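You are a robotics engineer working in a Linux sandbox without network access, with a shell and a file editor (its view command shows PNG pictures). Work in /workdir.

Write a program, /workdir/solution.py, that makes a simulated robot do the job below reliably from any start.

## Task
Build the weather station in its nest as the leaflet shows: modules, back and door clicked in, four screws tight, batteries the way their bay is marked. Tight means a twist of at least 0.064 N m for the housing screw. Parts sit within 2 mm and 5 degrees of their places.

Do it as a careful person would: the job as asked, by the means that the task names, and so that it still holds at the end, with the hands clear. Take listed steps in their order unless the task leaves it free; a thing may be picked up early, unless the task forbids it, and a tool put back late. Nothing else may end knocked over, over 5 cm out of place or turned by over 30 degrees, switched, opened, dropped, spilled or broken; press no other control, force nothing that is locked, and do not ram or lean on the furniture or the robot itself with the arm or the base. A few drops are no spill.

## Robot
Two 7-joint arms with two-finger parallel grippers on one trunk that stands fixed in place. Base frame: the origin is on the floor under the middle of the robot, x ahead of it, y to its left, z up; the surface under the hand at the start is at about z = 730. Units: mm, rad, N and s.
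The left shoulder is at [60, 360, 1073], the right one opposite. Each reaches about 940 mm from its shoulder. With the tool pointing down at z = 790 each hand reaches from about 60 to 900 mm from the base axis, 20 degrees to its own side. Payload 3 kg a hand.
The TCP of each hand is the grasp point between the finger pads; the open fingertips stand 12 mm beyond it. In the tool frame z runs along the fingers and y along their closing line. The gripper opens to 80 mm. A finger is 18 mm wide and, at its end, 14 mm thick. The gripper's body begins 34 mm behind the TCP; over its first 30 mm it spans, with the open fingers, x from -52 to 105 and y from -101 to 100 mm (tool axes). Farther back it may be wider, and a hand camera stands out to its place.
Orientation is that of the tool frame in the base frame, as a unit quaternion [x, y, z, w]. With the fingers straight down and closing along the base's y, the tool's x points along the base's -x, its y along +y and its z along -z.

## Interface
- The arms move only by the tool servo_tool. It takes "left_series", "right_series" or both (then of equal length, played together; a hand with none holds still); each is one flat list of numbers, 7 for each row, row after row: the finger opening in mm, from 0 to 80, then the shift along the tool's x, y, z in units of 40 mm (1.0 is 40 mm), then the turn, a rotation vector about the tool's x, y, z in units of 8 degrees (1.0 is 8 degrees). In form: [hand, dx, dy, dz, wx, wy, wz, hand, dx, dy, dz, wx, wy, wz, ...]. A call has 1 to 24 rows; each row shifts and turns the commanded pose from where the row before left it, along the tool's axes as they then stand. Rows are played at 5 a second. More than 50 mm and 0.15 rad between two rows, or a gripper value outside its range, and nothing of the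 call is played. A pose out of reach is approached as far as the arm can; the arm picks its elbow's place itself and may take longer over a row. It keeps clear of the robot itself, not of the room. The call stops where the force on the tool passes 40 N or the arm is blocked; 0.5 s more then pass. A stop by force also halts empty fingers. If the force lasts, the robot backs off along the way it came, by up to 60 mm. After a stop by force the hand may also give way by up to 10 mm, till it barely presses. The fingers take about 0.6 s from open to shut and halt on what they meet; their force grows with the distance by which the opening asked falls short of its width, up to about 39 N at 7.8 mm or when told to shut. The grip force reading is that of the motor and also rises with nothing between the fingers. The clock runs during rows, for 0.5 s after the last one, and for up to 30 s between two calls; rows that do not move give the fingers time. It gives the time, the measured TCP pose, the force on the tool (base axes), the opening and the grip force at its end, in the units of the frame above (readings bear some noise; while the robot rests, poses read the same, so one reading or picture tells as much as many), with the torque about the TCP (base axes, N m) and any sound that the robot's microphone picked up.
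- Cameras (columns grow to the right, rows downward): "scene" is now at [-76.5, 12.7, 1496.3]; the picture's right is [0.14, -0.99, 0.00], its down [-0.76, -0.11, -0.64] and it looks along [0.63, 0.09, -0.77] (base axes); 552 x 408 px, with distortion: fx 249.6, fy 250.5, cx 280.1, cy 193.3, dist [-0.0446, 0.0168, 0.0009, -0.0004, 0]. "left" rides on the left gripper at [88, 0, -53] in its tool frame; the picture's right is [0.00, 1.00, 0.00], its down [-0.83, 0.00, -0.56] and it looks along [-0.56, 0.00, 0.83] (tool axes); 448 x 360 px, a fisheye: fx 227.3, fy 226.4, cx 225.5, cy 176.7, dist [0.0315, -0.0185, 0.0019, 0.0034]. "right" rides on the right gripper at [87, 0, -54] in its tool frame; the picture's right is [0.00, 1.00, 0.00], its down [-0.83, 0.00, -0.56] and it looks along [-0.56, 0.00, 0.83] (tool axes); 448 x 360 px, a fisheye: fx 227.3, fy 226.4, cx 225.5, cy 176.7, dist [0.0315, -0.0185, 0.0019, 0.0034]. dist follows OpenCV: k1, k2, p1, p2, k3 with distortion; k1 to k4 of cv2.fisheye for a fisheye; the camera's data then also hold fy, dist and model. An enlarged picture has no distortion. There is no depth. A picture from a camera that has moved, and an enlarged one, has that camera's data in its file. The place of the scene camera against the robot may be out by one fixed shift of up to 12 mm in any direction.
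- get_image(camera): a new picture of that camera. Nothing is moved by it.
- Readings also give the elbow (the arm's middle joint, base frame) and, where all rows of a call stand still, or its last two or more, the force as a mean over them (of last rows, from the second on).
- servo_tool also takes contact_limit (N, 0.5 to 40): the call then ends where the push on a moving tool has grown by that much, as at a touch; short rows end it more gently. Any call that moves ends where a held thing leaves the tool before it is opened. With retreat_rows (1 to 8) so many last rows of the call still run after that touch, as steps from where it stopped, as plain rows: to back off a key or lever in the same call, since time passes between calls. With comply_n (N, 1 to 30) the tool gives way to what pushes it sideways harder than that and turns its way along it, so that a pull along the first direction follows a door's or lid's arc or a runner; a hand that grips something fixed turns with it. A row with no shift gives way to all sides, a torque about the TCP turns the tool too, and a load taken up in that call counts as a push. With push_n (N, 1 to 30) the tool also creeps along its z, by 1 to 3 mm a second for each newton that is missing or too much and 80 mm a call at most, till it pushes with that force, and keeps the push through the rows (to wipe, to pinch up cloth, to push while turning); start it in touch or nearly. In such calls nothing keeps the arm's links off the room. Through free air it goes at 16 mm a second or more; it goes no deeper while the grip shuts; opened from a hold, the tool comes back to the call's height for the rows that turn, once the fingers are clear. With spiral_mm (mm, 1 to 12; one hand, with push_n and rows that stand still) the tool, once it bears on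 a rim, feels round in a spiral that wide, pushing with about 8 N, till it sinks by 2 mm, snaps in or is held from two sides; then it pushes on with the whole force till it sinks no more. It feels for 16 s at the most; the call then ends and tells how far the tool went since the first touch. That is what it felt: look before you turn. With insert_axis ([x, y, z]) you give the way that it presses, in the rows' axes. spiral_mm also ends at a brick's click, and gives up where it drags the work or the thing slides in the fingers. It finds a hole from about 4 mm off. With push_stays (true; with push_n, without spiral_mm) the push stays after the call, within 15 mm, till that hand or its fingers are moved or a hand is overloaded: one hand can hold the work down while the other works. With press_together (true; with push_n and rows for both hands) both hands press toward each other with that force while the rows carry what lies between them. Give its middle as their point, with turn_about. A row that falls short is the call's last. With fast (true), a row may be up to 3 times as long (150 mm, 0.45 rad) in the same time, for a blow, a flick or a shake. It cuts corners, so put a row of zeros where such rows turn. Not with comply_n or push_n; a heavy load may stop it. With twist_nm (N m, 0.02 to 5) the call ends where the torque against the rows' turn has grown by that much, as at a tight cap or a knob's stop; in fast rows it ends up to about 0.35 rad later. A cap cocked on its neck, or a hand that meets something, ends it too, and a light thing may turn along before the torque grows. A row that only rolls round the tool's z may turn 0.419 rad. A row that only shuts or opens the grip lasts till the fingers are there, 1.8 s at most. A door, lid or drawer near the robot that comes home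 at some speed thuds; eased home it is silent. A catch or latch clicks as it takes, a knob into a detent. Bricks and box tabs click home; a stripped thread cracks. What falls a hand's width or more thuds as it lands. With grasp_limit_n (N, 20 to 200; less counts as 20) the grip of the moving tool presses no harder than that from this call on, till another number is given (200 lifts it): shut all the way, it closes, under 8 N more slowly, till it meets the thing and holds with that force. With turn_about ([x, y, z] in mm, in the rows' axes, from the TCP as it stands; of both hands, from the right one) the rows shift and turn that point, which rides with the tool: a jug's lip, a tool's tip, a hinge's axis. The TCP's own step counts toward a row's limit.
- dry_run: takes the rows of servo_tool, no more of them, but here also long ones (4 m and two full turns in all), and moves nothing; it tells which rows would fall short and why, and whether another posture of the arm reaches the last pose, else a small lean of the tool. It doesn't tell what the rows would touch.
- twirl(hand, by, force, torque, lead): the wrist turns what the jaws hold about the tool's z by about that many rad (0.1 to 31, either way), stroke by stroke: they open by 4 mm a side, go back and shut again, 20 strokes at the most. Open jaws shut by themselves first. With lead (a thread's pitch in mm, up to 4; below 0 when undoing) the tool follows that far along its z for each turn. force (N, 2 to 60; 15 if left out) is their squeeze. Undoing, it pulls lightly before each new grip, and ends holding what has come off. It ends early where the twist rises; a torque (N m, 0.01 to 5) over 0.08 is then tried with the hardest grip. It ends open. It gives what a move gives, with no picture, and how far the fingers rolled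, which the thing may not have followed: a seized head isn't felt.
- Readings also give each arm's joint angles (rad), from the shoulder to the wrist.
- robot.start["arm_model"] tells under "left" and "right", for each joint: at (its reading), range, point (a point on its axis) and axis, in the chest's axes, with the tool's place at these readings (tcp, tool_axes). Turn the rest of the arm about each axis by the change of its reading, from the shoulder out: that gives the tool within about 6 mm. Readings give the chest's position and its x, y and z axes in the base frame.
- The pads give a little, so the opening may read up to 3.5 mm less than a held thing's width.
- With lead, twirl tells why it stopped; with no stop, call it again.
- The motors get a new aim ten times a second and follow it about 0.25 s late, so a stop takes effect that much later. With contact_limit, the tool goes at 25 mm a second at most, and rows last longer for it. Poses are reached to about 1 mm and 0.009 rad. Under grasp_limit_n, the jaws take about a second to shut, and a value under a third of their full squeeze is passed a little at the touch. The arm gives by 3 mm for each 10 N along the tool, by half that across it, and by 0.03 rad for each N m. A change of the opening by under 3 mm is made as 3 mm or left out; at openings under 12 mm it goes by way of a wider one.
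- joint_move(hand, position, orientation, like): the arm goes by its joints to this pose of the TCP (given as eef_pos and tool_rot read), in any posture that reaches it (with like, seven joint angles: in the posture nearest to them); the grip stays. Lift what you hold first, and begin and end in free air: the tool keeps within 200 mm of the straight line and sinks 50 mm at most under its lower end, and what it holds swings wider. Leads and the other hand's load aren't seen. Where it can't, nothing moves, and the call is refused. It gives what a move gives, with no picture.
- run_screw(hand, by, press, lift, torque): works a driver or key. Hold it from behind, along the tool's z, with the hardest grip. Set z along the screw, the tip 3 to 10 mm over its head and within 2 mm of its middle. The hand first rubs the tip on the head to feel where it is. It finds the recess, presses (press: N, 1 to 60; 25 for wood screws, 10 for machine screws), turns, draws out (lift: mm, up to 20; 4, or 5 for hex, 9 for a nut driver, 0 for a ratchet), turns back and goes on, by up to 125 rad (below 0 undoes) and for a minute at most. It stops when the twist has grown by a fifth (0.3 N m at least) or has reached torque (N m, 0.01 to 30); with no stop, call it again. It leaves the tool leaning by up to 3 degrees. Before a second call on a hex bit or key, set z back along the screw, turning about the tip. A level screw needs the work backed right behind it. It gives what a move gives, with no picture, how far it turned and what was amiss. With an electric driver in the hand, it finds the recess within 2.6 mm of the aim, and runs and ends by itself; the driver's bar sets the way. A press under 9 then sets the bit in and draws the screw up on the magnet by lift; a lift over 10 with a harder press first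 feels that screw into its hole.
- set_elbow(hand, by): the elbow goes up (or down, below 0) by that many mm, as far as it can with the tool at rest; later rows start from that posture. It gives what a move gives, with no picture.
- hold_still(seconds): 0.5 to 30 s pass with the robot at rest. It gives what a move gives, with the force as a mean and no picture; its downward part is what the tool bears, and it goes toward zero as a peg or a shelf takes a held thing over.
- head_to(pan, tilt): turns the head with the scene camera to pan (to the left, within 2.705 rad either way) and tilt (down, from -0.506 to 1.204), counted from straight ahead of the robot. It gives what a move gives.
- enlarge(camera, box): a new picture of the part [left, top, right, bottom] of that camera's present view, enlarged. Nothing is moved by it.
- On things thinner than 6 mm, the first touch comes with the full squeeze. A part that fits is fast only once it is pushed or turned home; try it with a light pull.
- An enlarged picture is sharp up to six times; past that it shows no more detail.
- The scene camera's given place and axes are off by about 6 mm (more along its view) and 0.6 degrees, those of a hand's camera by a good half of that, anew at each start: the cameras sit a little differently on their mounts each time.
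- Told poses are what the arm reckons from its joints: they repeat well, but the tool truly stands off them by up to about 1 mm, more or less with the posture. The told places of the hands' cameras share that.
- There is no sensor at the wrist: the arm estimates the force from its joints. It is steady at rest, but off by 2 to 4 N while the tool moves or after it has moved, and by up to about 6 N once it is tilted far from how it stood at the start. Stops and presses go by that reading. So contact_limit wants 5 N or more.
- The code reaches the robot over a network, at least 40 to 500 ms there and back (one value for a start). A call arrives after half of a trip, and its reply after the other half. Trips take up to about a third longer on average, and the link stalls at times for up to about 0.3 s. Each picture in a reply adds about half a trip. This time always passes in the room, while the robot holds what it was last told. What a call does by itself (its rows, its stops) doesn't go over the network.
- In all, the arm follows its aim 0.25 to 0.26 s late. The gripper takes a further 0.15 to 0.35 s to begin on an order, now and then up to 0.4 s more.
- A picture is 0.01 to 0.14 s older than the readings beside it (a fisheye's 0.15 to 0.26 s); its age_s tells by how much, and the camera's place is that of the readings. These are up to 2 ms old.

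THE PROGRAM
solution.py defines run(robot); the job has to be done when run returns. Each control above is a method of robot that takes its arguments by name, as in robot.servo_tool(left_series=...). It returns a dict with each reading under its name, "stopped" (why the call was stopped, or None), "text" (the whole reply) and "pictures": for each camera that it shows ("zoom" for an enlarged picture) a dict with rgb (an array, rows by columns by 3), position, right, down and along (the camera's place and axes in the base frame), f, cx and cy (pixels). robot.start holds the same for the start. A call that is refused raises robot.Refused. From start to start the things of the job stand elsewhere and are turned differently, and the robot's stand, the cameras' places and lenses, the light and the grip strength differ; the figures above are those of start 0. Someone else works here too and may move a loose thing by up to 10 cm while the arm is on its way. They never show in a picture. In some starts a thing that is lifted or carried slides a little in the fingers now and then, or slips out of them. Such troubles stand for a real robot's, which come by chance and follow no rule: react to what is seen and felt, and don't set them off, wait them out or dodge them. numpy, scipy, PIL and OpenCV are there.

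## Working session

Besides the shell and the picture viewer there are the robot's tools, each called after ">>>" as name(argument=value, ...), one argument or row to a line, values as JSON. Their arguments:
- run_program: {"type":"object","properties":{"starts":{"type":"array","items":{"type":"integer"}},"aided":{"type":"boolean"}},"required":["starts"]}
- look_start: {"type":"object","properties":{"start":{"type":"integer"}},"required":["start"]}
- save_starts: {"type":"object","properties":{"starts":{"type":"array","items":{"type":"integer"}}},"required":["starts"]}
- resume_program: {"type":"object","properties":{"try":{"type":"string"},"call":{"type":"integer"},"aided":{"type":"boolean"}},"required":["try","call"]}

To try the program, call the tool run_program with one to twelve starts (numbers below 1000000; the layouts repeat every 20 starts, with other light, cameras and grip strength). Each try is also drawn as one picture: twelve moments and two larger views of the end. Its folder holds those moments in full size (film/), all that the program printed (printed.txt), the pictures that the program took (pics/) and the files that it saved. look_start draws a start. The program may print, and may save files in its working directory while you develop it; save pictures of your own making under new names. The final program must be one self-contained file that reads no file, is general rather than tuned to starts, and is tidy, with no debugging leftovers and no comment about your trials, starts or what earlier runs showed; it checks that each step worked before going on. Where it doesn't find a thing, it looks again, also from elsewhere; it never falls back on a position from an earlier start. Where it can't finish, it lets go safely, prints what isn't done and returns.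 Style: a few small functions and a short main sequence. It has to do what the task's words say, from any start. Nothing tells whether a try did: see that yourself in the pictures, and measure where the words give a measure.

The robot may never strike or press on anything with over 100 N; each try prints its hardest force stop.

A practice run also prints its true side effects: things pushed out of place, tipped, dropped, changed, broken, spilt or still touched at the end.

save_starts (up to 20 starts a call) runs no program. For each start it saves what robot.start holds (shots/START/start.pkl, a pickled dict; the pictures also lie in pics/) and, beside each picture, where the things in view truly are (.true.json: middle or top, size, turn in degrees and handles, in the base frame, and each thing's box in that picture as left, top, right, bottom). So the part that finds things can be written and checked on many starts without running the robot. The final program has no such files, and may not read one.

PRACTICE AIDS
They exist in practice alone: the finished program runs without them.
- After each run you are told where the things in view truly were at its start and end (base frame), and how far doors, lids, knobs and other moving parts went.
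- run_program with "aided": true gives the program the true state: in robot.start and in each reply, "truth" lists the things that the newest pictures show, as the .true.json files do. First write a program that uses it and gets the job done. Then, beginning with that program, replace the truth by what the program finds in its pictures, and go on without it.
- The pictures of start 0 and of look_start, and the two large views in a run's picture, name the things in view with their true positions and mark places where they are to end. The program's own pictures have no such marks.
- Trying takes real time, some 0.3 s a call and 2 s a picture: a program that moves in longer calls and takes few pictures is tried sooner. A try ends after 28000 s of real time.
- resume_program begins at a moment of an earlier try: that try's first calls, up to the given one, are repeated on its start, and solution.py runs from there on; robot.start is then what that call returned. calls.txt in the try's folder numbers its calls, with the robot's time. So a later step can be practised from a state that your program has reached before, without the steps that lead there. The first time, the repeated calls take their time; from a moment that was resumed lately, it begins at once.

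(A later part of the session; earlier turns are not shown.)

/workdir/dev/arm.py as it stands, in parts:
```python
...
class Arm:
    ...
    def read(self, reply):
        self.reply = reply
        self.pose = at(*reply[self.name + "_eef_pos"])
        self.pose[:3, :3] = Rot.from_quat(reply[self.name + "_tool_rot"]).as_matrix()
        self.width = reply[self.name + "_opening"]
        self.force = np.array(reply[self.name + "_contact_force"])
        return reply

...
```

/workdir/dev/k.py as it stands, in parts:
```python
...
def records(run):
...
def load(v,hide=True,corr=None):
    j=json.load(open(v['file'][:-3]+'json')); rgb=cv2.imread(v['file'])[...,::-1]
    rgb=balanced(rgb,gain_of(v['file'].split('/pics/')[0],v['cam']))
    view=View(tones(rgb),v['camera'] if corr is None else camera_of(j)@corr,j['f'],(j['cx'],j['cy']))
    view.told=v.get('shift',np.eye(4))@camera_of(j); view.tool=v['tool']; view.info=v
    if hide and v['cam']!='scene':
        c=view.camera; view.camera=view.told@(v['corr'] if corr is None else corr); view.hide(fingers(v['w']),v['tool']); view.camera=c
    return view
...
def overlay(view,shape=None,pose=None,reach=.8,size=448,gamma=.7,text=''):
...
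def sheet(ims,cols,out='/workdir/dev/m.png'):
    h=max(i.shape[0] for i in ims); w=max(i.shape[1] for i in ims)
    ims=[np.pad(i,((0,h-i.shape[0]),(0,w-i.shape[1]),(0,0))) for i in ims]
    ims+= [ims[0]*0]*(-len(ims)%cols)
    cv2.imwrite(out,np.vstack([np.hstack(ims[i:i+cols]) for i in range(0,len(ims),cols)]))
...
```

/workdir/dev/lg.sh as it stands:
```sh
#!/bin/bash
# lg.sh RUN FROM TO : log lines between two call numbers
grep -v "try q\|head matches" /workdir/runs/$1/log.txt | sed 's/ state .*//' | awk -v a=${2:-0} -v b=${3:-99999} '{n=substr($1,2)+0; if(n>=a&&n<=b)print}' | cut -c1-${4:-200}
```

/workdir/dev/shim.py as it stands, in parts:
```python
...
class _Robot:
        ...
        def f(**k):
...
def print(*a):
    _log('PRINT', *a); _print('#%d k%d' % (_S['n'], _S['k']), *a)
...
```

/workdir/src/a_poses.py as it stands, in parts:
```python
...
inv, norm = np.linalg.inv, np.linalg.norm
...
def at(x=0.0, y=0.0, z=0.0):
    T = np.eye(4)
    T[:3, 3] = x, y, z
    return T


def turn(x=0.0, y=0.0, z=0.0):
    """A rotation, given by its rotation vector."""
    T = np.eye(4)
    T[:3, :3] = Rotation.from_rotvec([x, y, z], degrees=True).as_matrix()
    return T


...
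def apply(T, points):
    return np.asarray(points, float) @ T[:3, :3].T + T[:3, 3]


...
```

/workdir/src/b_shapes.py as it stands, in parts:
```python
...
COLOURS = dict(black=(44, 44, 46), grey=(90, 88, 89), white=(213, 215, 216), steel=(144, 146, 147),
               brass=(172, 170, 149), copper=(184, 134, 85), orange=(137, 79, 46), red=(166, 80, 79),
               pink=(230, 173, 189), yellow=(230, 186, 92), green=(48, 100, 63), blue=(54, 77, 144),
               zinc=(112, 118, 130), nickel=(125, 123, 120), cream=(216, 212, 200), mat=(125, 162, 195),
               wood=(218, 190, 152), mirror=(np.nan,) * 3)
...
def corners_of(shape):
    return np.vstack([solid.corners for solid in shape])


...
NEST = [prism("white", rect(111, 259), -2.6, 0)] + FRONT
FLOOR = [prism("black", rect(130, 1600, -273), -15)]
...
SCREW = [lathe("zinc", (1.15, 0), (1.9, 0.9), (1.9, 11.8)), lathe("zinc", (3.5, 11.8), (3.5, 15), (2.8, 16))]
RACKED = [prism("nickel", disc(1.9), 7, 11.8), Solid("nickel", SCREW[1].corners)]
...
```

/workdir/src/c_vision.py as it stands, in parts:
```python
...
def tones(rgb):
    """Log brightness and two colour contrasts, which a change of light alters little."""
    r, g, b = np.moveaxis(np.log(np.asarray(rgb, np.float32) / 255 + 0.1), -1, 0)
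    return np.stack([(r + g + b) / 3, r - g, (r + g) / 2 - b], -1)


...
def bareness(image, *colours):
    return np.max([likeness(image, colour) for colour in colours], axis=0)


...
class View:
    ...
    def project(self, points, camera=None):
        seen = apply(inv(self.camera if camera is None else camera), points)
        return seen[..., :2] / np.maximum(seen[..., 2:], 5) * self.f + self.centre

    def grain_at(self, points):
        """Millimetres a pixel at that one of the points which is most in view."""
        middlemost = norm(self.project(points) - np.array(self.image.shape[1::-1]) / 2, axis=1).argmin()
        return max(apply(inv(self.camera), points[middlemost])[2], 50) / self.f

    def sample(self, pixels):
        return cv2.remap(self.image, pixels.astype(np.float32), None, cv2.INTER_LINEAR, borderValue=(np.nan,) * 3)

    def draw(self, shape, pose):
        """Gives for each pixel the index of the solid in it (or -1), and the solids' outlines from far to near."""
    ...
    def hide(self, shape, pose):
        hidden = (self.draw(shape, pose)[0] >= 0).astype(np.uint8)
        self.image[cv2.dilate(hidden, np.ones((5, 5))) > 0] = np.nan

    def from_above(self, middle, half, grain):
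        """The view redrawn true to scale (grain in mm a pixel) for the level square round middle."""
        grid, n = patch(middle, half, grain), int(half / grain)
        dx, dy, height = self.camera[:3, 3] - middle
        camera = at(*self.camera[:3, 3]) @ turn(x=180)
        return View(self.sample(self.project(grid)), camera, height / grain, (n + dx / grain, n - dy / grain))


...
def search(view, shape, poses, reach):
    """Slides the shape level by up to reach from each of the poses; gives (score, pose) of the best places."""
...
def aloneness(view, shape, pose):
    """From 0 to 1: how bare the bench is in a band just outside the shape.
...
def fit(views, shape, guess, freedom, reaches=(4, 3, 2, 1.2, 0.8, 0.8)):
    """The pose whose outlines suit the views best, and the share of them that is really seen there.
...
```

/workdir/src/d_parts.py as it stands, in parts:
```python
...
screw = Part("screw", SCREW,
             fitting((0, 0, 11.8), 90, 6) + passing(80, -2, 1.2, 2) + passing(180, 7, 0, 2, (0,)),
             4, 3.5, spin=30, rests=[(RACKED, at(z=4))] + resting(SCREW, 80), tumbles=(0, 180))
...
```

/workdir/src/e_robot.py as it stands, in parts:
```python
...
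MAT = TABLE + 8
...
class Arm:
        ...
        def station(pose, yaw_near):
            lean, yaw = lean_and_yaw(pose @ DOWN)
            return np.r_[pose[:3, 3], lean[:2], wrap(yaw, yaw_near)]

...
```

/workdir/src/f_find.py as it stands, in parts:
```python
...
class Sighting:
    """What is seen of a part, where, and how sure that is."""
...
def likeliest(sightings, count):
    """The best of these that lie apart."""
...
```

```bash
cd /workdir && dev/lg.sh 059_start349 1385 1450 260; tail -5 runs/059_start349/calls.txt | cut -c1-300
```

```text
#1385 2206s   fit check_load DRIVER q0.65 moved [-0.4  0.2  0.3] [-0.2 -1.9 -0. ]
#1385 2206s     slip [2.3 0.  0.3] [-0.2 -2.  -0. ] w 31.6 TRUE d=[-0.1  4.7  2.8] yaw-72.0 tilt85
#1389 2212s   fit locate BACK q0.81 moved [-0.1 -0.5 -0.3] [0.1 0.1 0.1] [568.4 -74.5 756. ] lean[-0. -0.] yaw-0.2 TRUE d=[1.4 0.6 0. ] yaw-90.0 tilt0
#1391 2215s   lower left left 0.2 err [-0.5  0.2  0.2] [0.1 0.1 0.1] [ 537.7 -167.4  966. ] lean[0.1 0.1] yaw-66 F [-0.5, 2.3, -1.8]
#1392 2264s     run_screw left  [539.9, -168.8, 960.2] F [-0.4, 2.1, -0.9] T [-0.35, -0.13, 0.13] turned: 9.076 | stopped: the twist has grown
#1392 2264s   DROVE [-28. -96.] aside (0, 0) tip in tool axes [ 0.2  0.8 -1.2] the twist has grown true [539.0, -171.0, 777.0]
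#1396 2268s   fit check_load DRIVER q0.70 moved [-0.3  0.2  0.4] [-0.2 -1.7 -0. ]
#1396 2268s     slip [2.2 0.  0.4] [-0.2 -1.8 -0. ] w 31.6 TRUE d=[-0.6  4.3  3.3] yaw-71.0 tilt85
#1400 2272s   fit locate BACK q0.90 moved [ 0.3  0.5 -0. ] [ 0.1 -0.   0.1] [568.6 -74.  756. ] lean[ 0.1 -0. ] yaw-0.1 TRUE d=[0.6 0.1 0. ] yaw-90.0 tilt0
#1402 2275s   lower left left -0.2 err [ 0.8 -0.8 -0.2] [0.3 0.2 0.3] [ 595.6 -168.5  965.5] lean[0.3 0.2] yaw-66 F [0.3, 0.8, -1.1]
#1403 2322s     run_screw left  [594.9, -170.1, 960.4] F [0.6, 0.5, -1.7] T [-0.28, -0.01, -0.18] turned: 8.814 | stopped: the twist has grown
#1403 2322s   DROVE [ 28. -96.] aside (0, 0) tip in tool axes [-0.2  0.3 -1.4] the twist has grown true [595.0, -170.0, 777.0]
#1407 2326s   fit check_load DRIVER q0.55 moved [-0.1  0.1  0.9] [ 0.1 -1.5 -0. ]
#1407 2326s     slip [2.1 0.2 0.9] [ 0.1 -1.5 -0. ] w 31.6 TRUE d=[-2.3  4.2  2.6] yaw-58.0 tilt86
#1411 2332s   fit locate BACK q0.60 moved [-0.4  0.5  0.1] [-0.   0.1  0.1] [568.2 -73.5 756.1] lean[0.  0.1] yaw-0.0 TRUE d=[0.2 0.6 0.1] yaw-90.0 tilt0
#1413 2335s   lower left left 0.5 err [0.7 1.5 0.5] [-0.3  0.2 -0. ] [549.6  35.8 967. ] lean[-0.3  0.2] yaw-53 F [0.4, -0.2, -1.4]
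#1414 2390s     run_screw left  [549.4, 33.8, 960.2] F [0.1, 0.6, -0.2] T [-0.15, -0.16, 0.17] turned: 8.884 | stopped: the twist has grown
#1414 2390s   DROVE [-18. 106.] aside (0, 0) tip in tool axes [-0.7 -0.7 -0.5] the twist has grown true [550.0, 32.0, 777.0]
#1418 2394s   fit check_load DRIVER q0.55 moved [-0.1  0.1  1.9] [ 0.1 -1.1 -0. ]
#1418 2394s     slip [1.7 0.2 1.8] [ 0.1 -1.1 -0. ] w 31.6 TRUE d=[-1.   3.7  1.7] yaw-62.0 tilt86
#1422 2400s   fit locate BACK q0.72 moved [ 0.4  0.  -0. ] [ 0.  -0.   0.1] [568.6 -73.4 756.1] lean[0. 0.] yaw0.1 TRUE d=[0.6 0.6 0.1] yaw-90.0 tilt0
#1424 2402s   lower left left -0.3 err [-0.2  1.1 -0.3] [-0.2 -0.1  0. ] [585.4  35.  967.1] lean[-0.2 -0.1] yaw-53 F [2.0, 1.1, -1.0]
#1425 2450s     run_screw left  [585.8, 32.4, 960.3] F [-0.3, 1.3, 0.1] T [-0.29, -0.18, -0.07] turned: 8.831 | stopped: the twist has grown
#1425 2450s   DROVE [ 18. 106.] aside (0, 0) tip in tool axes [-0.3 -1.1  0.3] the twist has grown true [586.0, 32.0, 777.0]
#1427 2455s     servo_tool left  [476.7, 483.0, 970.5] F [0.5, 0.6, -0.6] T [-0.06, -0.1, -0.05] stopped in row 13 (left hand): the held thing left the tool; the commanded pose is now the measured one
#1427 2455s PRINT Trying again: the left hand was stopped: stopped in row 13 (left hand): the held thing left the tool; the commanded pose is now the measured one.
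#1429 2460s     servo_tool left  [303.7, 432.9, 905.6] F [-1.7, 2.0, -2.4] T [-0.18, -0.22, 0.07] left hand out of reach, approached as far as the arm can: row 7 (row 7: joint 2, 4 at its end (1 is at the shoulder); short by 30.0 mm and 0.122 rad)
#1430 2461s     servo_tool left  [303.7, 432.5, 905.9] F [-1.7, 1.9, -2.4] T [-0.17, -0.21, 0.06] left hand out of reach, approached as far as the arm can: row 1 (row 1: joint 2, 4 at its end (1 is at the shoulder); short by 30.0 mm and 0.105 rad)
#1431 2462s     servo_tool left  [302.8, 432.6, 904.7] F [-0.1, 1.8, -1.2] T [-0.14, 0.01, 0.05] left hand out of reach, approached as far as the arm can: row 1 (row 1: joint 2, 4 at its end (1 is at the shoulder); short by 30.0 mm and 0.122 rad)
#1432 2463s     servo_tool left  [302.8, 432.6, 904.7] F [-0.1, 1.8, -1.3] T [-0.16, 0.0, 0.05] left hand out of reach, approached as far as the arm can: row 1 (row 1: joint 2, 4 at its end (1 is at the shoulder); short by 29.0 mm and 0.105 rad)
#1433 2464s     servo_tool left  [301.9, 431.4, 904.8] F [2.0, 2.8, -0.4] T [-0.32, 0.3, 0.11] left hand out of reach, approached as far as the arm can: row 1 (row 1: joint 2, 4 at its end (1 is at the shoulder); short by 29.0 mm and 0.105 rad)
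#1433 2464s PRINT Trying again: the left hand fell short of its aim.
#1434 2465s     servo_tool left  [301.9, 431.4, 904.8] F [2.0, 2.8, -0.4] T [-0.32, 0.3, 0.11] left hand out of reach, approached as far as the arm can: row 1 (row 1: joint 2, 4 at its end (1 is at the shoulder); short by 28.0 mm and 0.105 rad)
#1435 2466s     servo_tool left  [301.8, 431.5, 903.8] F [0.3, 1.6, -2.0] T [-0.25, 0.01, 0.16] left hand out of reach, approached as far as the arm can: row 1 (row 1: joint 2, 4 at its end (1 is at the shoulder); short by 28.0 mm and 0.105 rad)
#1436 2467s     servo_tool left  [301.8, 431.5, 903.8] F [0.3, 1.6, -2.0] T [-0.25, 0.02, 0.15] left hand out of reach, approached as far as the arm can: row 1 (row 1: joint 2, 4 at its end (1 is at the shoulder); short by 27.0 mm and 0.087 rad)
#1437 2468s     servo_tool left  [301.0, 431.6, 903.9] F [-0.5, 0.4, -0.7] T [-0.01, 0.03, 0.25] left hand out of reach, approached as far as the arm can: row 1 (row 1: joint 2, 4 at its end (1 is at the shoulder); short by 27.0 mm and 0.087 rad)
#1438 2469s     servo_tool left  [301.0, 431.6, 903.9] F [-0.5, 0.4, -0.8] T [-0.01, 0.04, 0.26] left hand out of reach, approached as far as the arm can: row 1 (row 1: joint 2, 4 at its end (1 is at the shoulder); short by 27.0 mm and 0.087 rad)
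#1438 2469s PRINT Trying again: the left hand fell short of its aim.
#1439 2470s     servo_tool left  [301.1, 431.5, 903.9] F [1.1, 0.5, -1.2] T [-0.11, 0.18, 0.23] left hand out of reach, approached as far as the arm can: row 1 (row 1: joint 2, 4 at its end (1 is at the shoulder); short by 27.0 mm and 0.087 rad)
#1440 2471s     servo_tool left  [301.1, 431.4, 902.8] F [-0.1, 0.8, -0.2] T [-0.16, -0.04, 0.24] left hand out of reach, approached as far as the arm can: row 1 (row 1: joint 2, 4 at its end (1 is at the shoulder); short by 27.0 mm and 0.07 rad)
#1441 2472s     servo_tool left  [300.0, 431.6, 902.6] F [0.1, -0.3, -1.0] T [0.06, 0.0, 0.07] left hand out of reach, approached as far as the arm can: row 1 (row 1: joint 2, 4 at its end (1 is at the shoulder); short by 26.0 mm and 0.07 rad)
#1442 2473s     servo_tool left  [300.0, 431.6, 902.6] F [0.3, 0.1, -1.2] T [0.0, 0.02, 0.06] left hand out of reach, approached as far as the arm can: row 1 (row 1: joint 2, 4 at its end (1 is at the shoulder); short by 25.0 mm and 0.07 rad)
#1443 2474s     servo_tool left  [300.0, 431.6, 902.6] F [0.3, 0.1, -1.2] T [0.0, 0.02, 0.07] left hand out of reach, approached as far as the arm can: row 1 (row 1: joint 2, 4 at its end (1 is at the shoulder); short by 25.0 mm and 0.07 rad)
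#1443 2474s PRINT Trying again: the left hand fell short of its aim.
#1444 2475s     servo_tool left  [299.9, 430.4, 902.6] F [-0.1, 1.1, -1.0] T [-0.11, 0.0, 0.02] left hand out of reach, approached as far as the arm can: row 1 (row 1: joint 2, 4 at its end (1 is at the shoulder); short by 25.0 mm and 0.07 rad)
#1445 2476s     servo_tool left  [299.1, 430.4, 902.7] F [1.9, 2.0, -0.2] T [-0.22, 0.22, 0.03] left hand out of reach, approached as far as the arm can: row 1 (row 1: joint 2, 4 at its end (1 is at the shoulder); short by 25.0 mm and 0.07 rad)
#1446 2477s     servo_tool left  [299.1, 430.5, 901.9] F [1.1, 0.9, -0.6] T [-0.18, 0.18, -0.05] left hand out of reach, approached as far as the arm can: row 1 (row 1: joint 2, 4 at its end (1 is at the shoulder); short by 24.0 mm and 0.052 rad)
#1447 2478s     servo_tool left  [298.9, 430.5, 902.0] F [-0.2, 1.8, -2.5] T [-0.32, 0.07, 0.12] left hand out of reach, approached as far as the arm can: row 1 (row 1: joint 2, 4 at its end (1 is at the shoulder); short by 24.0 mm and 0.052 rad)
#1448 2479s     servo_tool left  [298.9, 430.6, 902.0] F [-0.2, 1.8, -2.5] T [-0.32, 0.06, 0.11] left hand out of reach, approached as far as the arm can: row 1 (row 1: joint 2, 4 at its end (1 is at the shoulder); short by 24.0 mm and 0.052 rad)
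#1448 2479s PRINT Trying again: the left hand fell short of its aim.
#1449 2480s     servo_tool left  [298.4, 430.4, 901.9] F [1.8, 1.9, -1.0] T [-0.37, 0.19, 0.09] left hand out of reach, approached as far as the arm can: row 1 (row 1: joint 2, 4 at its end (1 is at the shoulder); short by 24.0 mm and 0.052 rad)
#1450 2481s     servo_tool left  [298.4, 430.4, 901.9] F [1.9, 1.8, -1.0] T [-0.35, 0.2, 0.08] left hand out of reach, approached as far as the arm can: row 1 (row 1: joint 2, 4 at its end (1 is at the shoulder); short by 23.0 mm and 0.052 rad)
1481 2511.9 s servo_tool
1482 2512.9 s servo_tool
1483 2514.0 s servo_tool
1484 2517.0 s servo_tool
1485 2520.8 s joint_move
```

```bash
cd /workdir && dev/lg.sh 059_start348 700 960 230
```

```text
#709 915s   lower left left 0.3 err [-0.3  0.2  0.3] [0.2 0.4 0.3] [767.5 215.1 760. ] lean[0.2 0.4] yaw-90 F [-1.4, -1.6, -0.8]
#710 916s   gripped left back fit w 71.1 slip [-0.2  0.   0.3] [ 0.  -0.3  0. ]
#712 918s   fit check_load BACK q0.90 moved [ 0.7  0.1 -0.2] [-0.1  0.   0.4]
#712 918s     slip [0.4 0.2 0.1] [-0.1 -0.3  0.4] w 71.1 TRUE d=[ 0.3  0.1 -0.4] yaw-90.0 tilt0
#714 921s   fit check_load BACK q0.95 moved [ 0.7  0.1 -0.1] [-0.1  0.1  0.4]
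#714 921s     slip [0.5 0.2 0.2] [-0.1 -0.2  0.4] w 71.1 TRUE d=[0.5 0.7 0. ] yaw-75.0 tilt0
#722 930s   lower left left 1.3 err [-0.2  0.6  1.4] [-0.2  0.1  0.1] [668.2 -64.2 779.6] lean[0.1 0.2] yaw-90 F [-1.7, -2.2, 0.3]
#732 942s   lower left left 1.3 err [0.7 0.3 1.4] [ 0.   0.3 -0.1] [669.3 -54.  793.4] lean[0.1 0.2] yaw-90 F [-2.9, -0.6, 0.4]
#733 944s     servo_tool left 8 [669.2, -54.4, 793.3] F [-3.8, 0.6, 8.2] T [0.01, -0.28, 0.15] 
#734 946s     servo_tool left 14 [669.3, -54.5, 793.2] F [-5.7, 0.7, 13.1] T [0.02, -0.25, 0.18] 
#735 948s     servo_tool left 20 [669.0, -54.3, 792.3] F [-6.3, 1.5, 19.5] T [0.15, -0.22, 0.16] heard: snap
#750 963s   hand matches 0.38[ 517. -163.] 0.14[531. -59.] 0.11[555. -68.] 0.09[ 517. -201.]
#758 974s   identify right DRIVER s0.38 q0.73 [ 516.6 -260.6  743.3] lean[-86.7   0.6] yaw-169.1 TRUE d=[-0.6  0.7 -3.8] yaw-90.0 tilt0
#758 974s MOUNT 8 screw
#760 976s   hand matches 0.42[581. -95.] 0.12[562. -65.] 0.10[571. -95.] 0.05[661.  45.]
#764 982s   identify right SCREW s0.42 q0.68 [587.7 -98.9 739.7] lean[-41.7 -68.3] yaw-121.4 TRUE d=[-1.1  0.2  0.1] yaw-90.0 tilt80
#764 982s   identify right RACKED s0.10 q0.35 [574.7 -92.6 734. ] lean[0. 0.] yaw11.3 TRUE d=[-7.3  2.4  4.5] yaw-90.0 tilt80
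#769 993s   fit locate BACK q0.84 moved [-0.4  0.3  0.4] [-0.  -0.   0.1] [668.2 -74.  756.5] lean[ 0.  -0.1] yaw0.2 TRUE d=[0.2 0.  0.5] yaw-90.0 tilt0
#769 993s  TAKE screw pass right pitch 0 placer left twist 77 stretch 515 open 13
#775 1007s   fit take SCREW q0.65 moved [ 1.2  0.3 -0. ] [-0.  -0.   1.9] [589.  -98.4 739.7] lean[-39.3 -69.7] yaw-119.4 TRUE d=[0.1 0.5 0.1] yaw-90.0 tilt80
#787 1020s   lower right left 0.1 err [0.1 0.3 0.1] [-0.  -0.  -0.1] [590.8 -99.1 750.3] lean[0. 0.] yaw150 F [-0.3, 0.9, 1.4]
#788 1021s   gripped right screw pass w 2.0 slip [0.1 0.  0.1] [-0.  0.  0.]
#790 1022s   fit check_load SCREW q0.00 moved [0. 0. 0.] [0. 0. 0.]
#790 1022s     slip [0.1 0.  0.1] [-0.  0.  0.] w 2.0 TRUE d=[ 0.1 -1.7  0.6] yaw-111.0 tilt83
#802 1043s   lower left left 0.4 err [ 0.2 -0.9  0.3] [-0.1 -0.1  0.3] [567.9  -7.4 956. ] lean[9.9 0.2] yaw-90 F [-1.2, -1.6, 1.6]
#803 1044s   gripped left screw fit w 6.2 slip [0.2 0.  0.2] [0.  0.1 0. ]
#809 1056s   fit check_load SCREW q0.52 moved [0.1 0.1 0.6] [-0.  -0.4 -0. ]
#809 1056s     slip [0.3 0.1 0.8] [-0.  -0.3 -0. ] w 6.2 TRUE d=[ 0.2 -1.4 -1. ] yaw-113.0 tilt3
#816 1064s   lower left left 0.7 err [-0.2 -0.4  0.7] [-0.   0.4 -0.2] [ 640.1 -170.9  796.2] lean[0.3 0.3] yaw-90 F [-1.6, -2.5, 3.2]
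#848 1136s MOUNT 9 screw
#851 1145s   hand matches 0.14[562. -64.] 0.05[554. -67.] 0.05[661.  10.] 0.04[567. -52.]
#855 1150s   identify right SCREW s0.14 q0.23 [566.1 -66.  747.7] lean[ -2.3 -80. ] yaw-91.6 TRUE d=[ -9.7 -14.8  -0.9] yaw-90.0 tilt0
#855 1150s   identify right RACKED s0.05 q0.04 [554.9 -66.7 742. ] lean[0. 0.] yaw18.9 TRUE d=[-13.1 -15.7   3.5] yaw-90.0 tilt0
#868 1169s   hand matches 0.14[ 712. -364.] 0.12[ 741. -309.] 0.09[ 757. -373.] 0.09[ 783. -379.]
#872 1173s   identify right SCREW s0.14 q0.34 [ 716.8 -365.1  747.7] lean[ 11.2 -79.2] yaw-82.0 
#876 1178s   identify right SCREW s0.12 q0.10 [ 748.6 -311.5  739.7] lean[-43.5 -67.2] yaw-122.9 
#876 1178s   identify right SCREW s0.04 q0.22 [ 742.8 -310.2  739.7] lean[12.8 79. ] yaw80.8 
#878 1182s   hand matches 0.10[ 525. -336.] 0.10[ 597. -338.] 0.09[ 598. -281.] 0.08[ 558. -294.]
#882 1186s   identify right SCREW s0.10 q0.32 [ 519.5 -329.9  739.7] lean[55.4 57.7] yaw46.2 
#886 1191s   identify right SCREW s0.10 q0.16 [ 588.8 -339.4  739.7] lean[-18.1  77.9] yaw103.1 
#888 1194s   hand matches 0.11[ 537. -402.] 0.08[ 604. -332.] 0.08[ 494. -372.] 0.08[ 558. -326.]
#892 1199s   identify right SCREW s0.11 q0.19 [ 535.5 -394.6  743.7] lean[79.9 -2.7] yaw-1.9 
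#892 1199s   identify right SCREW s0.08 q0.21 [ 552.  -393.3  739.7] lean[ 24.3 -76.2] yaw-72.3 
#894 1203s   hand matches 0.11[562. -64.] 0.07[675.  16.] 0.05[553. -67.] 0.04[642.  39.]
#898 1208s   identify right SCREW s0.11 q0.20 [570.9 -63.5 739.7] lean[-10.6 -79.3] yaw-97.6 TRUE d=[ -4.9 -11.5  -8.9] yaw-90.0 tilt0
#898 1208s   identify right RACKED s0.05 q0.03 [553.8 -67.  742. ] lean[ 0. -0.] yaw5.2 TRUE d=[-14.2 -16.    3.5] yaw-90.0 tilt0
#900 1211s   hand matches 0.07[891. -85.] 0.05[801. -24.] 0.05[785. -26.] 0.05[ 675. -121.]
#902 1216s   hand matches 0.14[ 525. -336.] 0.10[ 598. -339.] 0.09[ 559. -295.] 0.09[ 573. -281.]
#906 1221s   identify right SCREW s0.14 q0.34 [ 519.9 -329.8  739.7] lean[57.8 55.3] yaw43.7 
#906 1221s   identify right RACKED s0.05 q0.17 [ 518.3 -338.3  742. ] lean[ 0. -0.] yaw20.6 
#910 1225s   identify right SCREW s0.10 q0.16 [ 589.3 -341.2  739.7] lean[-30.2  74.1] yaw112.2 
#910 1225s   identify right RACKED s0.04 q0.06 [ 590.6 -335.7  742. ] lean[ 0. -0.] yaw19.7 
#912 1229s   hand matches 0.12[ 743. -380.] 0.09[ 757. -316.] 0.09[ 712. -368.] 0.08[ 741. -300.]
#916 1234s   identify right SCREW s0.12 q0.27 [ 734.9 -379.3  747.7] lean[-12.7  79. ] yaw99.1 
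#916 1234s   identify right RACKED s0.05 q0.12 [ 737.1 -377.2  742. ] lean[-0.  0.] yaw-10.4 
#919 1242s   hand matches 0.11[590. 161.] 0.10[623. 162.] 0.10[623. 239.] 0.10[590. 239.]
#923 1247s   identify left SCREW s0.11 q0.26 [584.6 157.8 739.7] lean[-20.6  77.3] yaw104.9 
#923 1247s   identify left RACKED s0.04 q0.03 [586.7 164.7 742. ] lean[-0. -0.] yaw13.9 
#923 1247s   identify left SCREW s0.04 q0.18 [600.7 173.3 739.7] lean[ 73.7 -31.1] yaw-22.9 
#927 1251s   identify left SCREW s0.10 q0.24 [631.9 157.5 739.7] lean[-24.7 -76.1] yaw-108.0 
#927 1251s   identify left RACKED s0.03 q0.11 [611.2 164.8 742. ] lean[-0. -0.] yaw8.3 
#929 1255s   hand matches 0.12[676. 241.] 0.09[676. 161.] 0.05[887. 155.] 0.05[707.  58.]
#933 1260s   identify left SCREW s0.12 q0.07 [670.4 238.3 739.7] lean[-43.   67.5] yaw122.5 
#933 1260s   identify left RACKED s0.03 q0.02 [677.7 239.6 742. ] lean[ 0. -0.] yaw19.2 
#936 1267s   hand matches 0.05[ 599. -435.] 0.03[ 601. -395.] 0.00[ 537. -405.] 0.00[ 681. -482.]
#938 1271s   hand matches 0.11[ 712. -411.] 0.07[ 723. -621.] 0.06[ 735. -394.] 0.05[ 874. -612.]
#942 1277s   identify right SCREW s0.11 q0.23 [ 721.2 -411.4  739.7] lean[-14.1 -78.7] yaw-100.2 
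#945 1283s   hand matches 0.12[539. 249.] 0.05[531. 255.] 0.01[492. 337.] 0.00[675. 249.]
#949 1288s   identify left SCREW s0.12 q0.30 [532.4 246.8 739.7] lean[-27.6  75.1] yaw110.2 
#949 1288s   identify left RACKED s0.05 q0.13 [533.  253.9 742. ] lean[-0.  0.] yaw9.5 
#951 1292s   hand matches 0.13[852. 487.] 0.08[657. 249.] 0.08[727. 488.] 0.07[876. 390.]
#955 1299s   identify left RACKED s0.13 q0.06 [852.1 487.  742. ] lean[0. 0.] yaw0.0 
#955 1299s PRINT Stopped, because no screw is to be found. Not done: the screws; the batteries and the door.
#956 1302s PRINT real 1270 s, cpu 109 s, sim 1302 s
```

```bash
cd /workdir && cat dev/ims.py dev/pic.py; ls runs/059_start348/pics | sed -n 1,5p; python3 dev/pic.py 059_start348 760 851 894
```

```text
import cv2,sys,glob,numpy as np
run=sys.argv[1]; I=[]
for p in sys.argv[2:]:
    if p.startswith('s='): sc=float(p[2:]); continue
    for f in sorted(glob.glob(f'/workdir/runs/{run}/'+(p if '.' in p else f'f{int(p):04d}_*.jpg'))): I.append(cv2.imread(f)); print(f.split('/')[-1])
W=1792; rows=[[]]
for i in I:
    if sum(j.shape[1] for j in rows[-1])+i.shape[1]>W and rows[-1]: rows.append([])
    rows[-1].append(i)
R=[]
for r in rows:
    h=max(i.shape[0] for i in r); R.append(np.hstack([np.pad(i,((0,h-i.shape[0]),(0,0),(0,0))) for i in r]))
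w=max(i.shape[1] for i in R); im=np.vstack([np.pad(i,((0,0),(0,w-i.shape[1]),(0,0))) for i in R])
sc=globals().get('sc',.75); cv2.imwrite('/workdir/dev/m.png',cv2.resize(im,None,fx=sc,fy=sc,interpolation=cv2.INTER_AREA))
import sys,glob,os,cv2,numpy as np
run=sys.argv[1]
calls=[int(l.split()[0]) for l in open(f'/workdir/runs/{run}/calls.txt') if 'enlarge' in l]
pics=sorted(glob.glob(f'/workdir/runs/{run}/pics/*_zoom.png'),key=lambda p:int(os.path.basename(p).split('_')[0]))
m=dict(zip(calls,pics)); ims=[]
for a in sys.argv[2:]:
    n=min(m,key=lambda c:abs(c-int(a))); print(n,m[n]); im=cv2.imread(m[n]); ims.append(cv2.resize(im,None,fx=560/im.shape[0],fy=560/im.shape[0],interpolation=cv2.INTER_CUBIC))
cv2.imwrite('/workdir/dev/m.png',np.hstack(ims))
000_left.json
000_left.png
000_right.json
000_right.png
000_scene.json
760 /workdir/runs/059_start348/pics/816_zoom.png
851 /workdir/runs/059_start348/pics/910_zoom.png
894 /workdir/runs/059_start348/pics/954_zoom.png
```

View /workdir/dev/m.png

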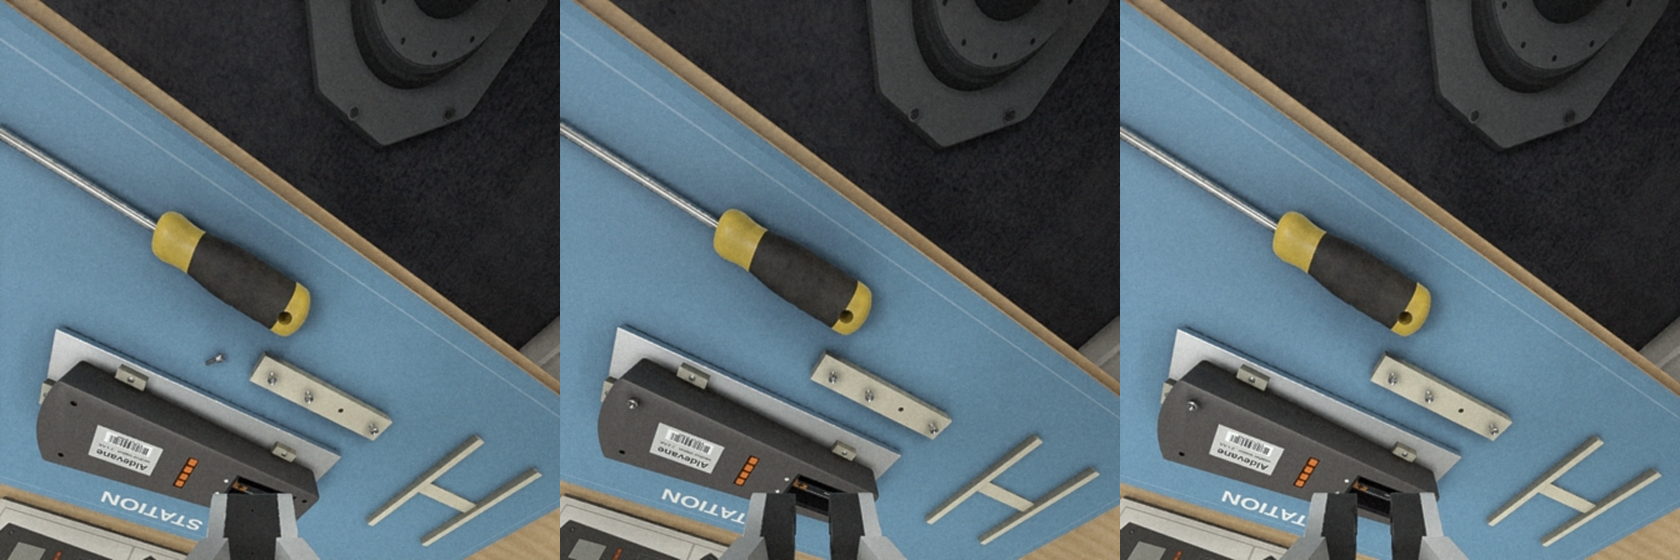

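```bash
cd /workdir && cat dev/k.py && cat dev/idset.py && ls dev
```

```text
from scipy.optimize import least_squares
import sys,glob,pickle,json,os
for _f in sorted(glob.glob('/workdir/src/[a-h]_*.py')): exec(compile(open(_f).read(),_f,'exec'))
np.set_printoptions(precision=2,suppress=True,linewidth=190)
def records(run):
    R=[]
    with open(f'/workdir/runs/{run}/keep.pkl','rb') as f:
        while True:
            try: R.append(pickle.load(f))
            except Exception: break
    calls=[int(l.split()[0]) for l in open(f'/workdir/runs/{run}/calls.txt') if 'enlarge' in l]
    pics=sorted(glob.glob(f'/workdir/runs/{run}/pics/*_zoom.png'),key=lambda p:int(os.path.basename(p).split('_')[0]))
    m=dict(zip(calls,pics))
    for r in R:
        r['run']=run
        for v in r['views']: v['file']=m.get(v['n'])
    return R
import functools
@functools.lru_cache(None)
def gain_of(run,cam):
    rgb=cv2.imread(sorted(glob.glob(f'{run}/pics/*_{cam}.png'),key=lambda p:int(os.path.basename(p).split('_')[0]))[-1])[...,::-1]
    return balance(rgb)
def load(v,hide=True,corr=None):
    j=json.load(open(v['file'][:-3]+'json')); rgb=cv2.imread(v['file'])[...,::-1]
    rgb=balanced(rgb,gain_of(v['file'].split('/pics/')[0],v['cam']))
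    view=View(tones(rgb),v['camera'] if corr is None else camera_of(j)@corr,j['f'],(j['cx'],j['cy']))
    view.told=v.get('shift',np.eye(4))@camera_of(j); view.tool=v['tool']; view.info=v
    if hide and v['cam']!='scene':
        c=view.camera; view.camera=view.told@(v['corr'] if corr is None else corr); view.hide(fingers(v['w']),v['tool']); view.camera=c
    return view
def rgb_of(view):
    L,a,b=np.moveaxis(np.nan_to_num(view.image,nan=-1),-1,0); rg=L+b/3
    return np.clip((np.exp(np.dstack([rg-b,rg-a/2,rg+a/2]))-.1)*255,0,255).astype(np.uint8)
def overlay(view,shape=None,pose=None,reach=.8,size=448,gamma=.7,text=''):
    im=(255*(rgb_of(view)/255.)**gamma).astype(np.uint8); k=size/im.shape[0]; im=cv2.resize(im,None,fx=k,fy=k,interpolation=cv2.INTER_CUBIC)
    if shape is not None:
        pts=outline_points(view,shape,pose,4*view.grain_at(apply(pose,corners_of(shape))))[0]
        for u in view.project(apply(pose,pts)): cv2.circle(im,tuple(np.int32(((u+.5)*k-.5)*16)),10,(0,0,255),-1,cv2.LINE_AA,4)
        if reach:
            for u in find_edges(view,shape,pose,reach).found: cv2.circle(im,tuple(np.int32(((u+.5)*k-.5)*16)),8,(0,255,0),-1,cv2.LINE_AA,4)
    cv2.putText(im,text,(3,14),0,.45,(0,0,0),3); cv2.putText(im,text,(3,14),0,.45,(255,255,255),1)
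    return im
def sheet(ims,cols,out='/workdir/dev/m.png'):
    h=max(i.shape[0] for i in ims); w=max(i.shape[1] for i in ims)
    ims=[np.pad(i,((0,h-i.shape[0]),(0,w-i.shape[1]),(0,0))) for i in ims]
    ims+= [ims[0]*0]*(-len(ims)%cols)
    cv2.imwrite(out,np.vstack([np.hstack(ims[i:i+cols]) for i in range(0,len(ims),cols)]))
def mk(e,D=np.eye(4),hide=True):
    p=e['pic']; v=View(tones(p['rgb']),camera_of(p)@D,p['f'],(p['cx'],p['cy']))
    if hide: v.hide(fingers(e['w']),e['pose'])
    return v
exec(open('/workdir/dev/k.py').read())
TR = dict(GLASS='display glass', BACKLIGHT='backlight panel', SPEAKER='speaker', BOARD='main board', PRESSURE='pressure module',
             RADIO='radio module', KEYS='key block', BACK='back housing', SCREW='housing screw', BATTERY='copper battery', DOOR='battery door', DRIVER='screwdriver', RACKED='housing screw')
def idset(pat):
    for d in sorted(glob.glob('/workdir/runs/'+pat)):
        if not os.path.exists(d+'/keep.pkl'): continue
        for r in records(os.path.basename(d)):
            if r['who']!='identify' or not all(v['file'] for v in r['views']): continue
            shape=globals()[r['name']]; m=middle_of(shape,r['result'][0])
            T=[t for t in r['truth'] if TR[r['name']] in t['name'] and 'rest' not in t['name']]
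            r['err']=min([norm(np.array(t['centre'])-m) for t in T]+[999]); r['shape']=shape
            yield r
arm.py
b1.pkl
b1.py
b2.py
b3.pkl
b3.py
b4.py
b5.py
bat.py
c1.py
c2.py
cal.pkl
calib.py
d1.py
d2.out
d2.py
data.py
ed.py
gather.py
gather2.py
idset.py
ims.py
k.py
lay.py
lg.sh
lib0.py
m.png
m1.png
m2.png
mech_lib.py
mont.py
o1.py
ortho.py
p1.py
p2.py
pic.py
refine.py
reg.pkl
reg.py
reg0.py
s0.py
s1.pkl
s1.py
s2.py
s3.py
s4.py
s5.py
s5_BACK.pkl
s5_BACKLIGHT.pkl
s5_BATTERY.pkl
s5_BOARD.pkl
s5_DOOR.pkl
s5_DRIVER.pkl
s5_GLASS.pkl
s5_KEYS.pkl
s5_PRESSURE.pkl
s5_RADIO.pkl
s5_SCREW.pkl
s5_SPEAKER.pkl
s6.py
s7.py
s8.py
shim.py
show.py
t.py
t1.py
t10.py
t11.py
t12.py
t13.py
t1b.py
t2.pkl
t2.py
t3.py
t4.py
t5.py
t5_0.pkl
t5_1.pkl
t6.py
t7.py
t8.py
t9.py
u1.py
u2.py
u3.pkl
u3.py
u4.py
u5.pkl
u5.py
u6.py
u7.py
u8.py
v.py
w1.py
w2.py
x1.py
x_bat.py
x_bat2.py
```

```bash
cd /workdir && cat > dev/y1.py <<'E'
exec(open('/workdir/dev/k.py').read())
import types,re
def station_of(run,n):
    L=[l for l in open(f'/workdir/runs/{run}/log.txt') if ' MOUNT ' in l and int(l.split()[0][1:])<=n]
    return np.array(eval(L[-1].split(' state ')[1])[0])
def fake(run,n,fallen=None):
    return types.SimpleNamespace(station=station_of(run,n),seated=[],last_seen={},first_taken={fallen:1} if fallen else {})
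E
cat > dev/y2.py <<'E'
exec(open('/workdir/dev/y1.py').read())
run='059_start348'
r=[r for r in records(run) if r['who']=='matches' and r['n']==851][0]
v=load(r['views'][0]); cell=fake(run,851)
print([ (t['centre'],t['tilt']) for t in r['truth'] if 'housing screw' in t['name']], v.image.shape)
ims=[]
for t in r['truth']:
    if 'housing screw' in t['name'] and t['centre'][2]<760:
        place=(*t['centre'][:2],MAT)
        m=search(v,RACKED,[at(*place)@at(z=4)],20)
        print(t['centre'],[(round(float(s),2),p[:3,3]) for s,p in m])
        for s,p in m:
            print('  alone',aloneness(v,RACKED,p), fit([v],RACKED,p,np.array([3,3,3,4,4,6]),(3,2,1.2,.8))[1])
            outside = v.draw(RACKED, p)[0] < 0; inside=v.image[~outside]; print('  inside', np.median(inside,0), np.mean(bareness(inside,'white','cream')<.3), tones(COLOURS['nickel']), tones(COLOURS['cream']))
        ims.append(overlay(v.from_above(np.array(place)+[0,0,15],25,.15),RACKED,at(*place)@at(z=4),0,gamma=1))
sheet(ims,3)
E
python3 dev/y2.py
```

```text
[([568.0, 51.0, 750.0], 0), ([640.0, -170.0, 777.0], 0), ([568.0, -17.0, 750.0], 0), ([568.0, -51.0, 750.0], 0)] (448, 448, 3)
[568.0, 51.0, 750.0] [(0.33, array([567.45,  49.35, 742.  ])), (0.24, array([551.5 ,  42.75, 742.  ]))]
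  alone 0.0 0.3
  inside [-0.2   0.04  0.07] 0.2 [-0.54  0.01  0.03] [-0.08  0.02  0.06]
  alone 0.0196078431372549 0.1
  inside [-0.29  0.01  0.04] 0.35294117647058826 [-0.54  0.01  0.03] [-0.08  0.02  0.06]
[568.0, -17.0, 750.0] [(0.21, array([550.4,  -2.7, 742. ])), (0.34, array([566.9 , -18.65, 742.  ])), (0.22, array([550.4 , -23.05, 742.  ])), (0.26, array([550.95, -36.8 , 742.  ]))]
  alone 0.013876319758672699 0.2
  inside [-0.31 -0.01  0.  ] 0.47058823529411764 [-0.54  0.01  0.03] [-0.08  0.02  0.06]
  alone 0.17142857142857137 0.25
  inside [-0.21  0.04  0.07] 0.2857142857142857 [-0.54  0.01  0.03] [-0.08  0.02  0.06]
  alone 0.024175824175824173 0.15
  inside [-0.34 -0.01  0.02] 0.5142857142857142 [-0.54  0.01  0.03] [-0.08  0.02  0.06]
  alone 0.04071428571428572 0.25
  inside [-0.41 -0.01  0.02] 0.7 [-0.54  0.01  0.03] [-0.08  0.02  0.06]
[568.0, -51.0, 750.0] [(0.31, array([550.95, -52.1 , 742.  ])), (0.41, array([566.9, -52.1, 742. ])), (0.26, array([553.7, -67.5, 742. ]))]
  alone 0.031578947368421054 0.2
  inside [-0.56 -0.03  0.01] 0.782608695652174 [-0.54  0.01  0.03] [-0.08  0.02  0.06]
  alone 0.20869565217391306 0.25
  inside [-0.22  0.04  0.06] 0.30434782608695654 [-0.54  0.01  0.03] [-0.08  0.02  0.06]
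  alone 0.4583333333333333 0.15
  inside [-0.52 -0.04 -0.03] 0.7777777777777778 [-0.54  0.01  0.03] [-0.08  0.02  0.06]
```

View /workdir/dev/m.png

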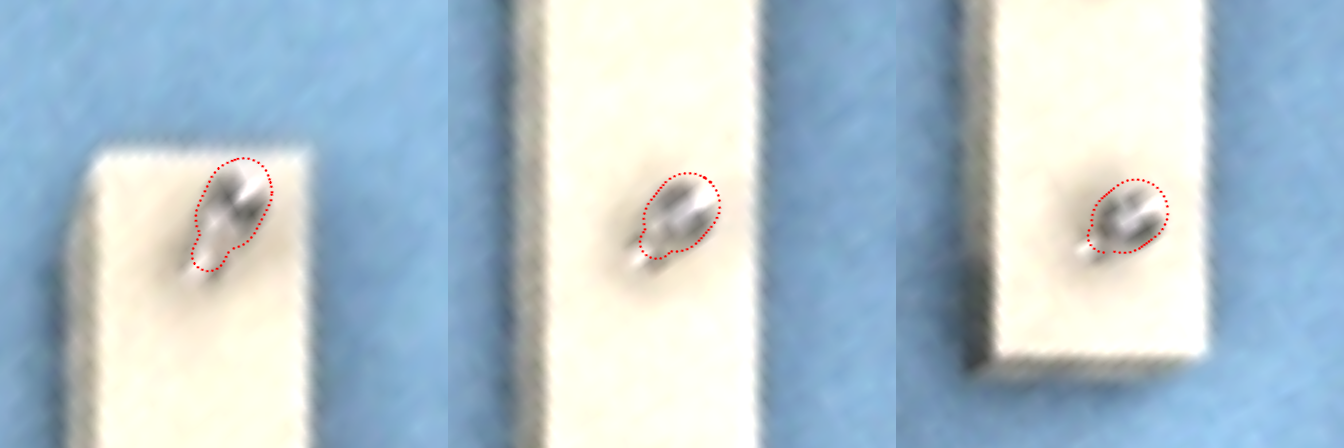

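```bash
cd /workdir && ls -d runs/05[3-9]* | wc -l && cat > dev/y3.py <<'E'
exec(open('/workdir/dev/y1.py').read())
# candidates of wide hand views for screws, with features
def feats(view,shape,pose):
    outside = view.draw(shape, pose)[0] < 0
    gap = cv2.distanceTransform(np.uint8(outside), cv2.DIST_L2, 3) * view.grain_at(apply(pose, corners_of(shape)))
    band = view.image[(abs(gap - 2.5) < 1) & np.isfinite(view.image[..., 0])]
    far = view.image[(abs(gap - 4) < 1) & np.isfinite(view.image[..., 0])]
    return dict(band=band,far=far,inside=view.image[~outside])
part=int(sys.argv[1]); out=[]
runs=sorted(os.path.basename(d) for d in glob.glob('/workdir/runs/05[5-9]*') if os.path.exists(d+'/keep.pkl'))[part::2]
for run in runs:
    R=[r for r in records(run) if r['who']=='matches' and r['name']=='SCREW' and r['views'][0]['cam']!='scene' and r['views'][0]['file'] and r['truth']]
    if len(R)>7: R=R[:4]+R[4::max(len(R)//6,1)]
    for r in R:
        v=load(r['views'][0]); cell=fake(run,r['n'])
        v.hide(FLOOR, at(*cell.station[:3, 3])); v.image[v.draw(NEST, cell.station)[0] == 0] = np.nan
        T=[t for t in r['truth'] if 'housing screw' in t['name']]
        for t in T:
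            if t['centre'][2]>765: v.hide(SCREW,at(*t['centre'])@at(z=-8))
        T=[t for t in T if t['centre'][2]<760]
        C=[]
        for shape,rest in screw.rests:
            ms=[Sighting(shape,pose,score) for s in r['guess'] for score,pose in search(v,shape,[at(*s[:2],MAT)@turn(z=yaw)@rest for yaw in range(0,360,10 if shape is SCREW else 360)],42)]
            for m in likeliest(ms,25):
                d=[norm((m.middle-t['centre'])[:2]) if (t['tilt']<30)==(shape is RACKED) else 99+0*0 for t in T]
                dany=min([norm((m.middle-t['centre'])[:2]) for t in T]+[99])
                q=fit([v],shape,m.pose,np.array([3,3,3,4,4,6]),(3,2,1.2,.8))[1]
                C.append(dict(racked=shape is RACKED,pose=m.pose,score=m.score,q=q,true=int(np.argmin(d)) if d and min(d)<6 else -1,dany=dany,mid=m.middle,**feats(v,shape,m.pose)))
        c=np.mean(r['guess'],0)
        inview=[k for k,t in enumerate(T) if (abs(np.array(t['centre'])-c)[:2]<118).all() and np.isfinite(v.sample(v.project(np.array([t['centre']]))[None])).all()]
        out.append(dict(run=run,n=r['n'],C=C,T=T,inview=inview,view=r['views'][0]))
    print(run,len(R),flush=True)
pickle.dump(out,open(f'/workdir/dev/y3_{part}.pkl','wb'))
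E
(OMP_NUM_THREADS=1 timeout 570 python3 dev/y3.py 0 > dev/y3_0.out 2>&1 & OMP_NUM_THREADS=1 timeout 570 python3 dev/y3.py 1 > dev/y3_1.out 2>&1; wait); tail -3 dev/y3_0.out dev/y3_1.out; wc -l dev/y3_?.out
```

```text
54
 18 dev/y3_0.out
 18 dev/y3_1.out
 36 totaltail: option used in invalid context -- 3
```

```bash
cd /workdir && cat dev/y3_0.out | tr '\n' ' '; ls -la dev/y3_?.pkl; cat > dev/y4.py <<'E'
exec(open('/workdir/dev/k.py').read())
D=sum([pickle.load(open(f'/workdir/dev/y3_{k}.pkl','rb')) for k in (0,1)],[])
def parts(c):
    band,inside=c['band'],c['inside']
    if not len(band) or not len(inside): return None
    ground=np.median(band,0)
    even=np.mean(norm((band-ground)/(0.25,0.06,0.06),axis=1)<1)
    dist=norm((inside-ground)/(0.15,0.06,0.06),axis=1)>1
    return ground,even,dist,inside
def cur(c):
    if not (p:=parts(c)): return 0
    ground,even,dist,inside=p
    return even*min(dist.mean(),2*np.mean(bareness(inside,'white','cream')<.3)-.4)
def old(c):
    if not (p:=parts(c)): return 0
    ground,even,dist,inside=p
    return even*dist.mean()
def new(c,k=.1):
    if not (p:=parts(c)): return 0
    ground,even,dist,inside=p
    bright=inside[:,0]>ground[0]+k
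    return even*np.mean(dist&~bright)
def new2(c,k=.1):
    if not (p:=parts(c)): return 0
    ground,even,dist,inside=p
    bright=inside[:,0]>ground[0]+k
    return even*min(dist.mean(),2*np.mean(~bright)-.4)
def new3(c):
    if not (p:=parts(c)): return 0
    ground,even,dist,inside=p
    return even*min(dist.mean(),2*np.mean(inside[:,0]<ground[0]-.1))
def ev(name,f):
    tr={0:[],1:[]}; fa=[]; top=[]; miss=0
    for d in D:
        s=np.array([f(c) for c in d['C']]); 
        for k in d['inview']:
            m=[x for x,c in zip(s,d['C']) if c['true']==k]
            tr[int(d['T'][k]['tilt']<30)].append(max(m+[0]))
        F=[x for x,c in zip(s,d['C']) if c['dany']>12]; fa.append(max(F+[0]))
        for k in d['inview']:
            m=max([x for x,c in zip(s,d['C']) if c['true']==k]+[0]); top.append(sum(x>m for x in F))
    print(f'{name:14s} lying',np.percentile(tr[0],[0,2,5,10,50]),'racked',np.percentile(tr[1],[0,2,5,10,50]),'false',np.percentile(fa,[50,90,98,100]),'outranked',np.bincount(np.minimum(top,4),minlength=5))
if __name__=='__main__':
    print(len(D))
    for n,a in dict(cur=cur,old=old,new=new,new2=new2,new3=new3).items():
        ev(n,lambda c:c['score']*a(c)*np.sqrt(c['q']))
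        ev(n+' noq',lambda c:c['score']*a(c))
E
python3 dev/y4.py
```

```text
057_start300 9 057_start302 0 057_start304 10 057_start306 7 057_start308 4 057_start310 4 058_start312 8 058_start314 6 058_start316 6 058_start318 4 058_start322 11 058_start325 8 059_start334 9 059_start341 9 059_start344 9 059_start346 0 059_start349 10 059_start353 5 -rw-r--r-- 1 agent agent 26042515 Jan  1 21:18 dev/y3_0.pkl
-rw-r--r-- 1 agent agent 26489875 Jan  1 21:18 dev/y3_1.pkl
242
cur            lying [0.   0.11 0.14 0.17 0.29] racked [0.   0.02 0.04 0.06 0.2 ] false [0.11 0.15 0.18 0.2 ] outranked [348   7   5   3  11]
cur noq        lying [0.   0.23 0.27 0.3  0.42] racked [0.   0.05 0.08 0.13 0.37] false [0.2  0.27 0.31 0.35] outranked [344  12   7   0  11]
old            lying [0.   0.11 0.14 0.17 0.29] racked [0.   0.06 0.08 0.13 0.23] false [0.11 0.15 0.18 0.2 ] outranked [359   5   3   2   5]
old noq        lying [0.   0.23 0.27 0.3  0.42] racked [0.   0.13 0.18 0.27 0.43] false [0.2  0.27 0.31 0.35] outranked [356   9   4   1   4]
new            lying [0.   0.09 0.12 0.14 0.25] racked [0.   0.06 0.08 0.13 0.22] false [0.1  0.13 0.14 0.15] outranked [362   3   4   0   5]
new noq        lying [0.   0.2  0.23 0.26 0.37] racked [0.   0.12 0.17 0.25 0.42] false [0.17 0.23 0.31 0.34] outranked [358  10   2   0   4]
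new2           lying [0.   0.11 0.14 0.17 0.29] racked [0.   0.06 0.08 0.13 0.23] false [0.11 0.14 0.18 0.2 ] outranked [359   6   3   1   5]
new2 noq       lying [0.   0.23 0.27 0.3  0.42] racked [0.   0.13 0.18 0.27 0.43] false [0.2  0.26 0.31 0.35] outranked [359   7   4   0   4]
new3           lying [0.   0.11 0.13 0.16 0.28] racked [0.   0.06 0.08 0.13 0.23] false [0.11 0.14 0.15 0.16] outranked [362   5   1   2   4]
new3 noq       lying [0.   0.22 0.26 0.29 0.42] racked [0.   0.13 0.18 0.27 0.43] false [0.19 0.25 0.31 0.34] outranked [362   6   2   0   4]
```

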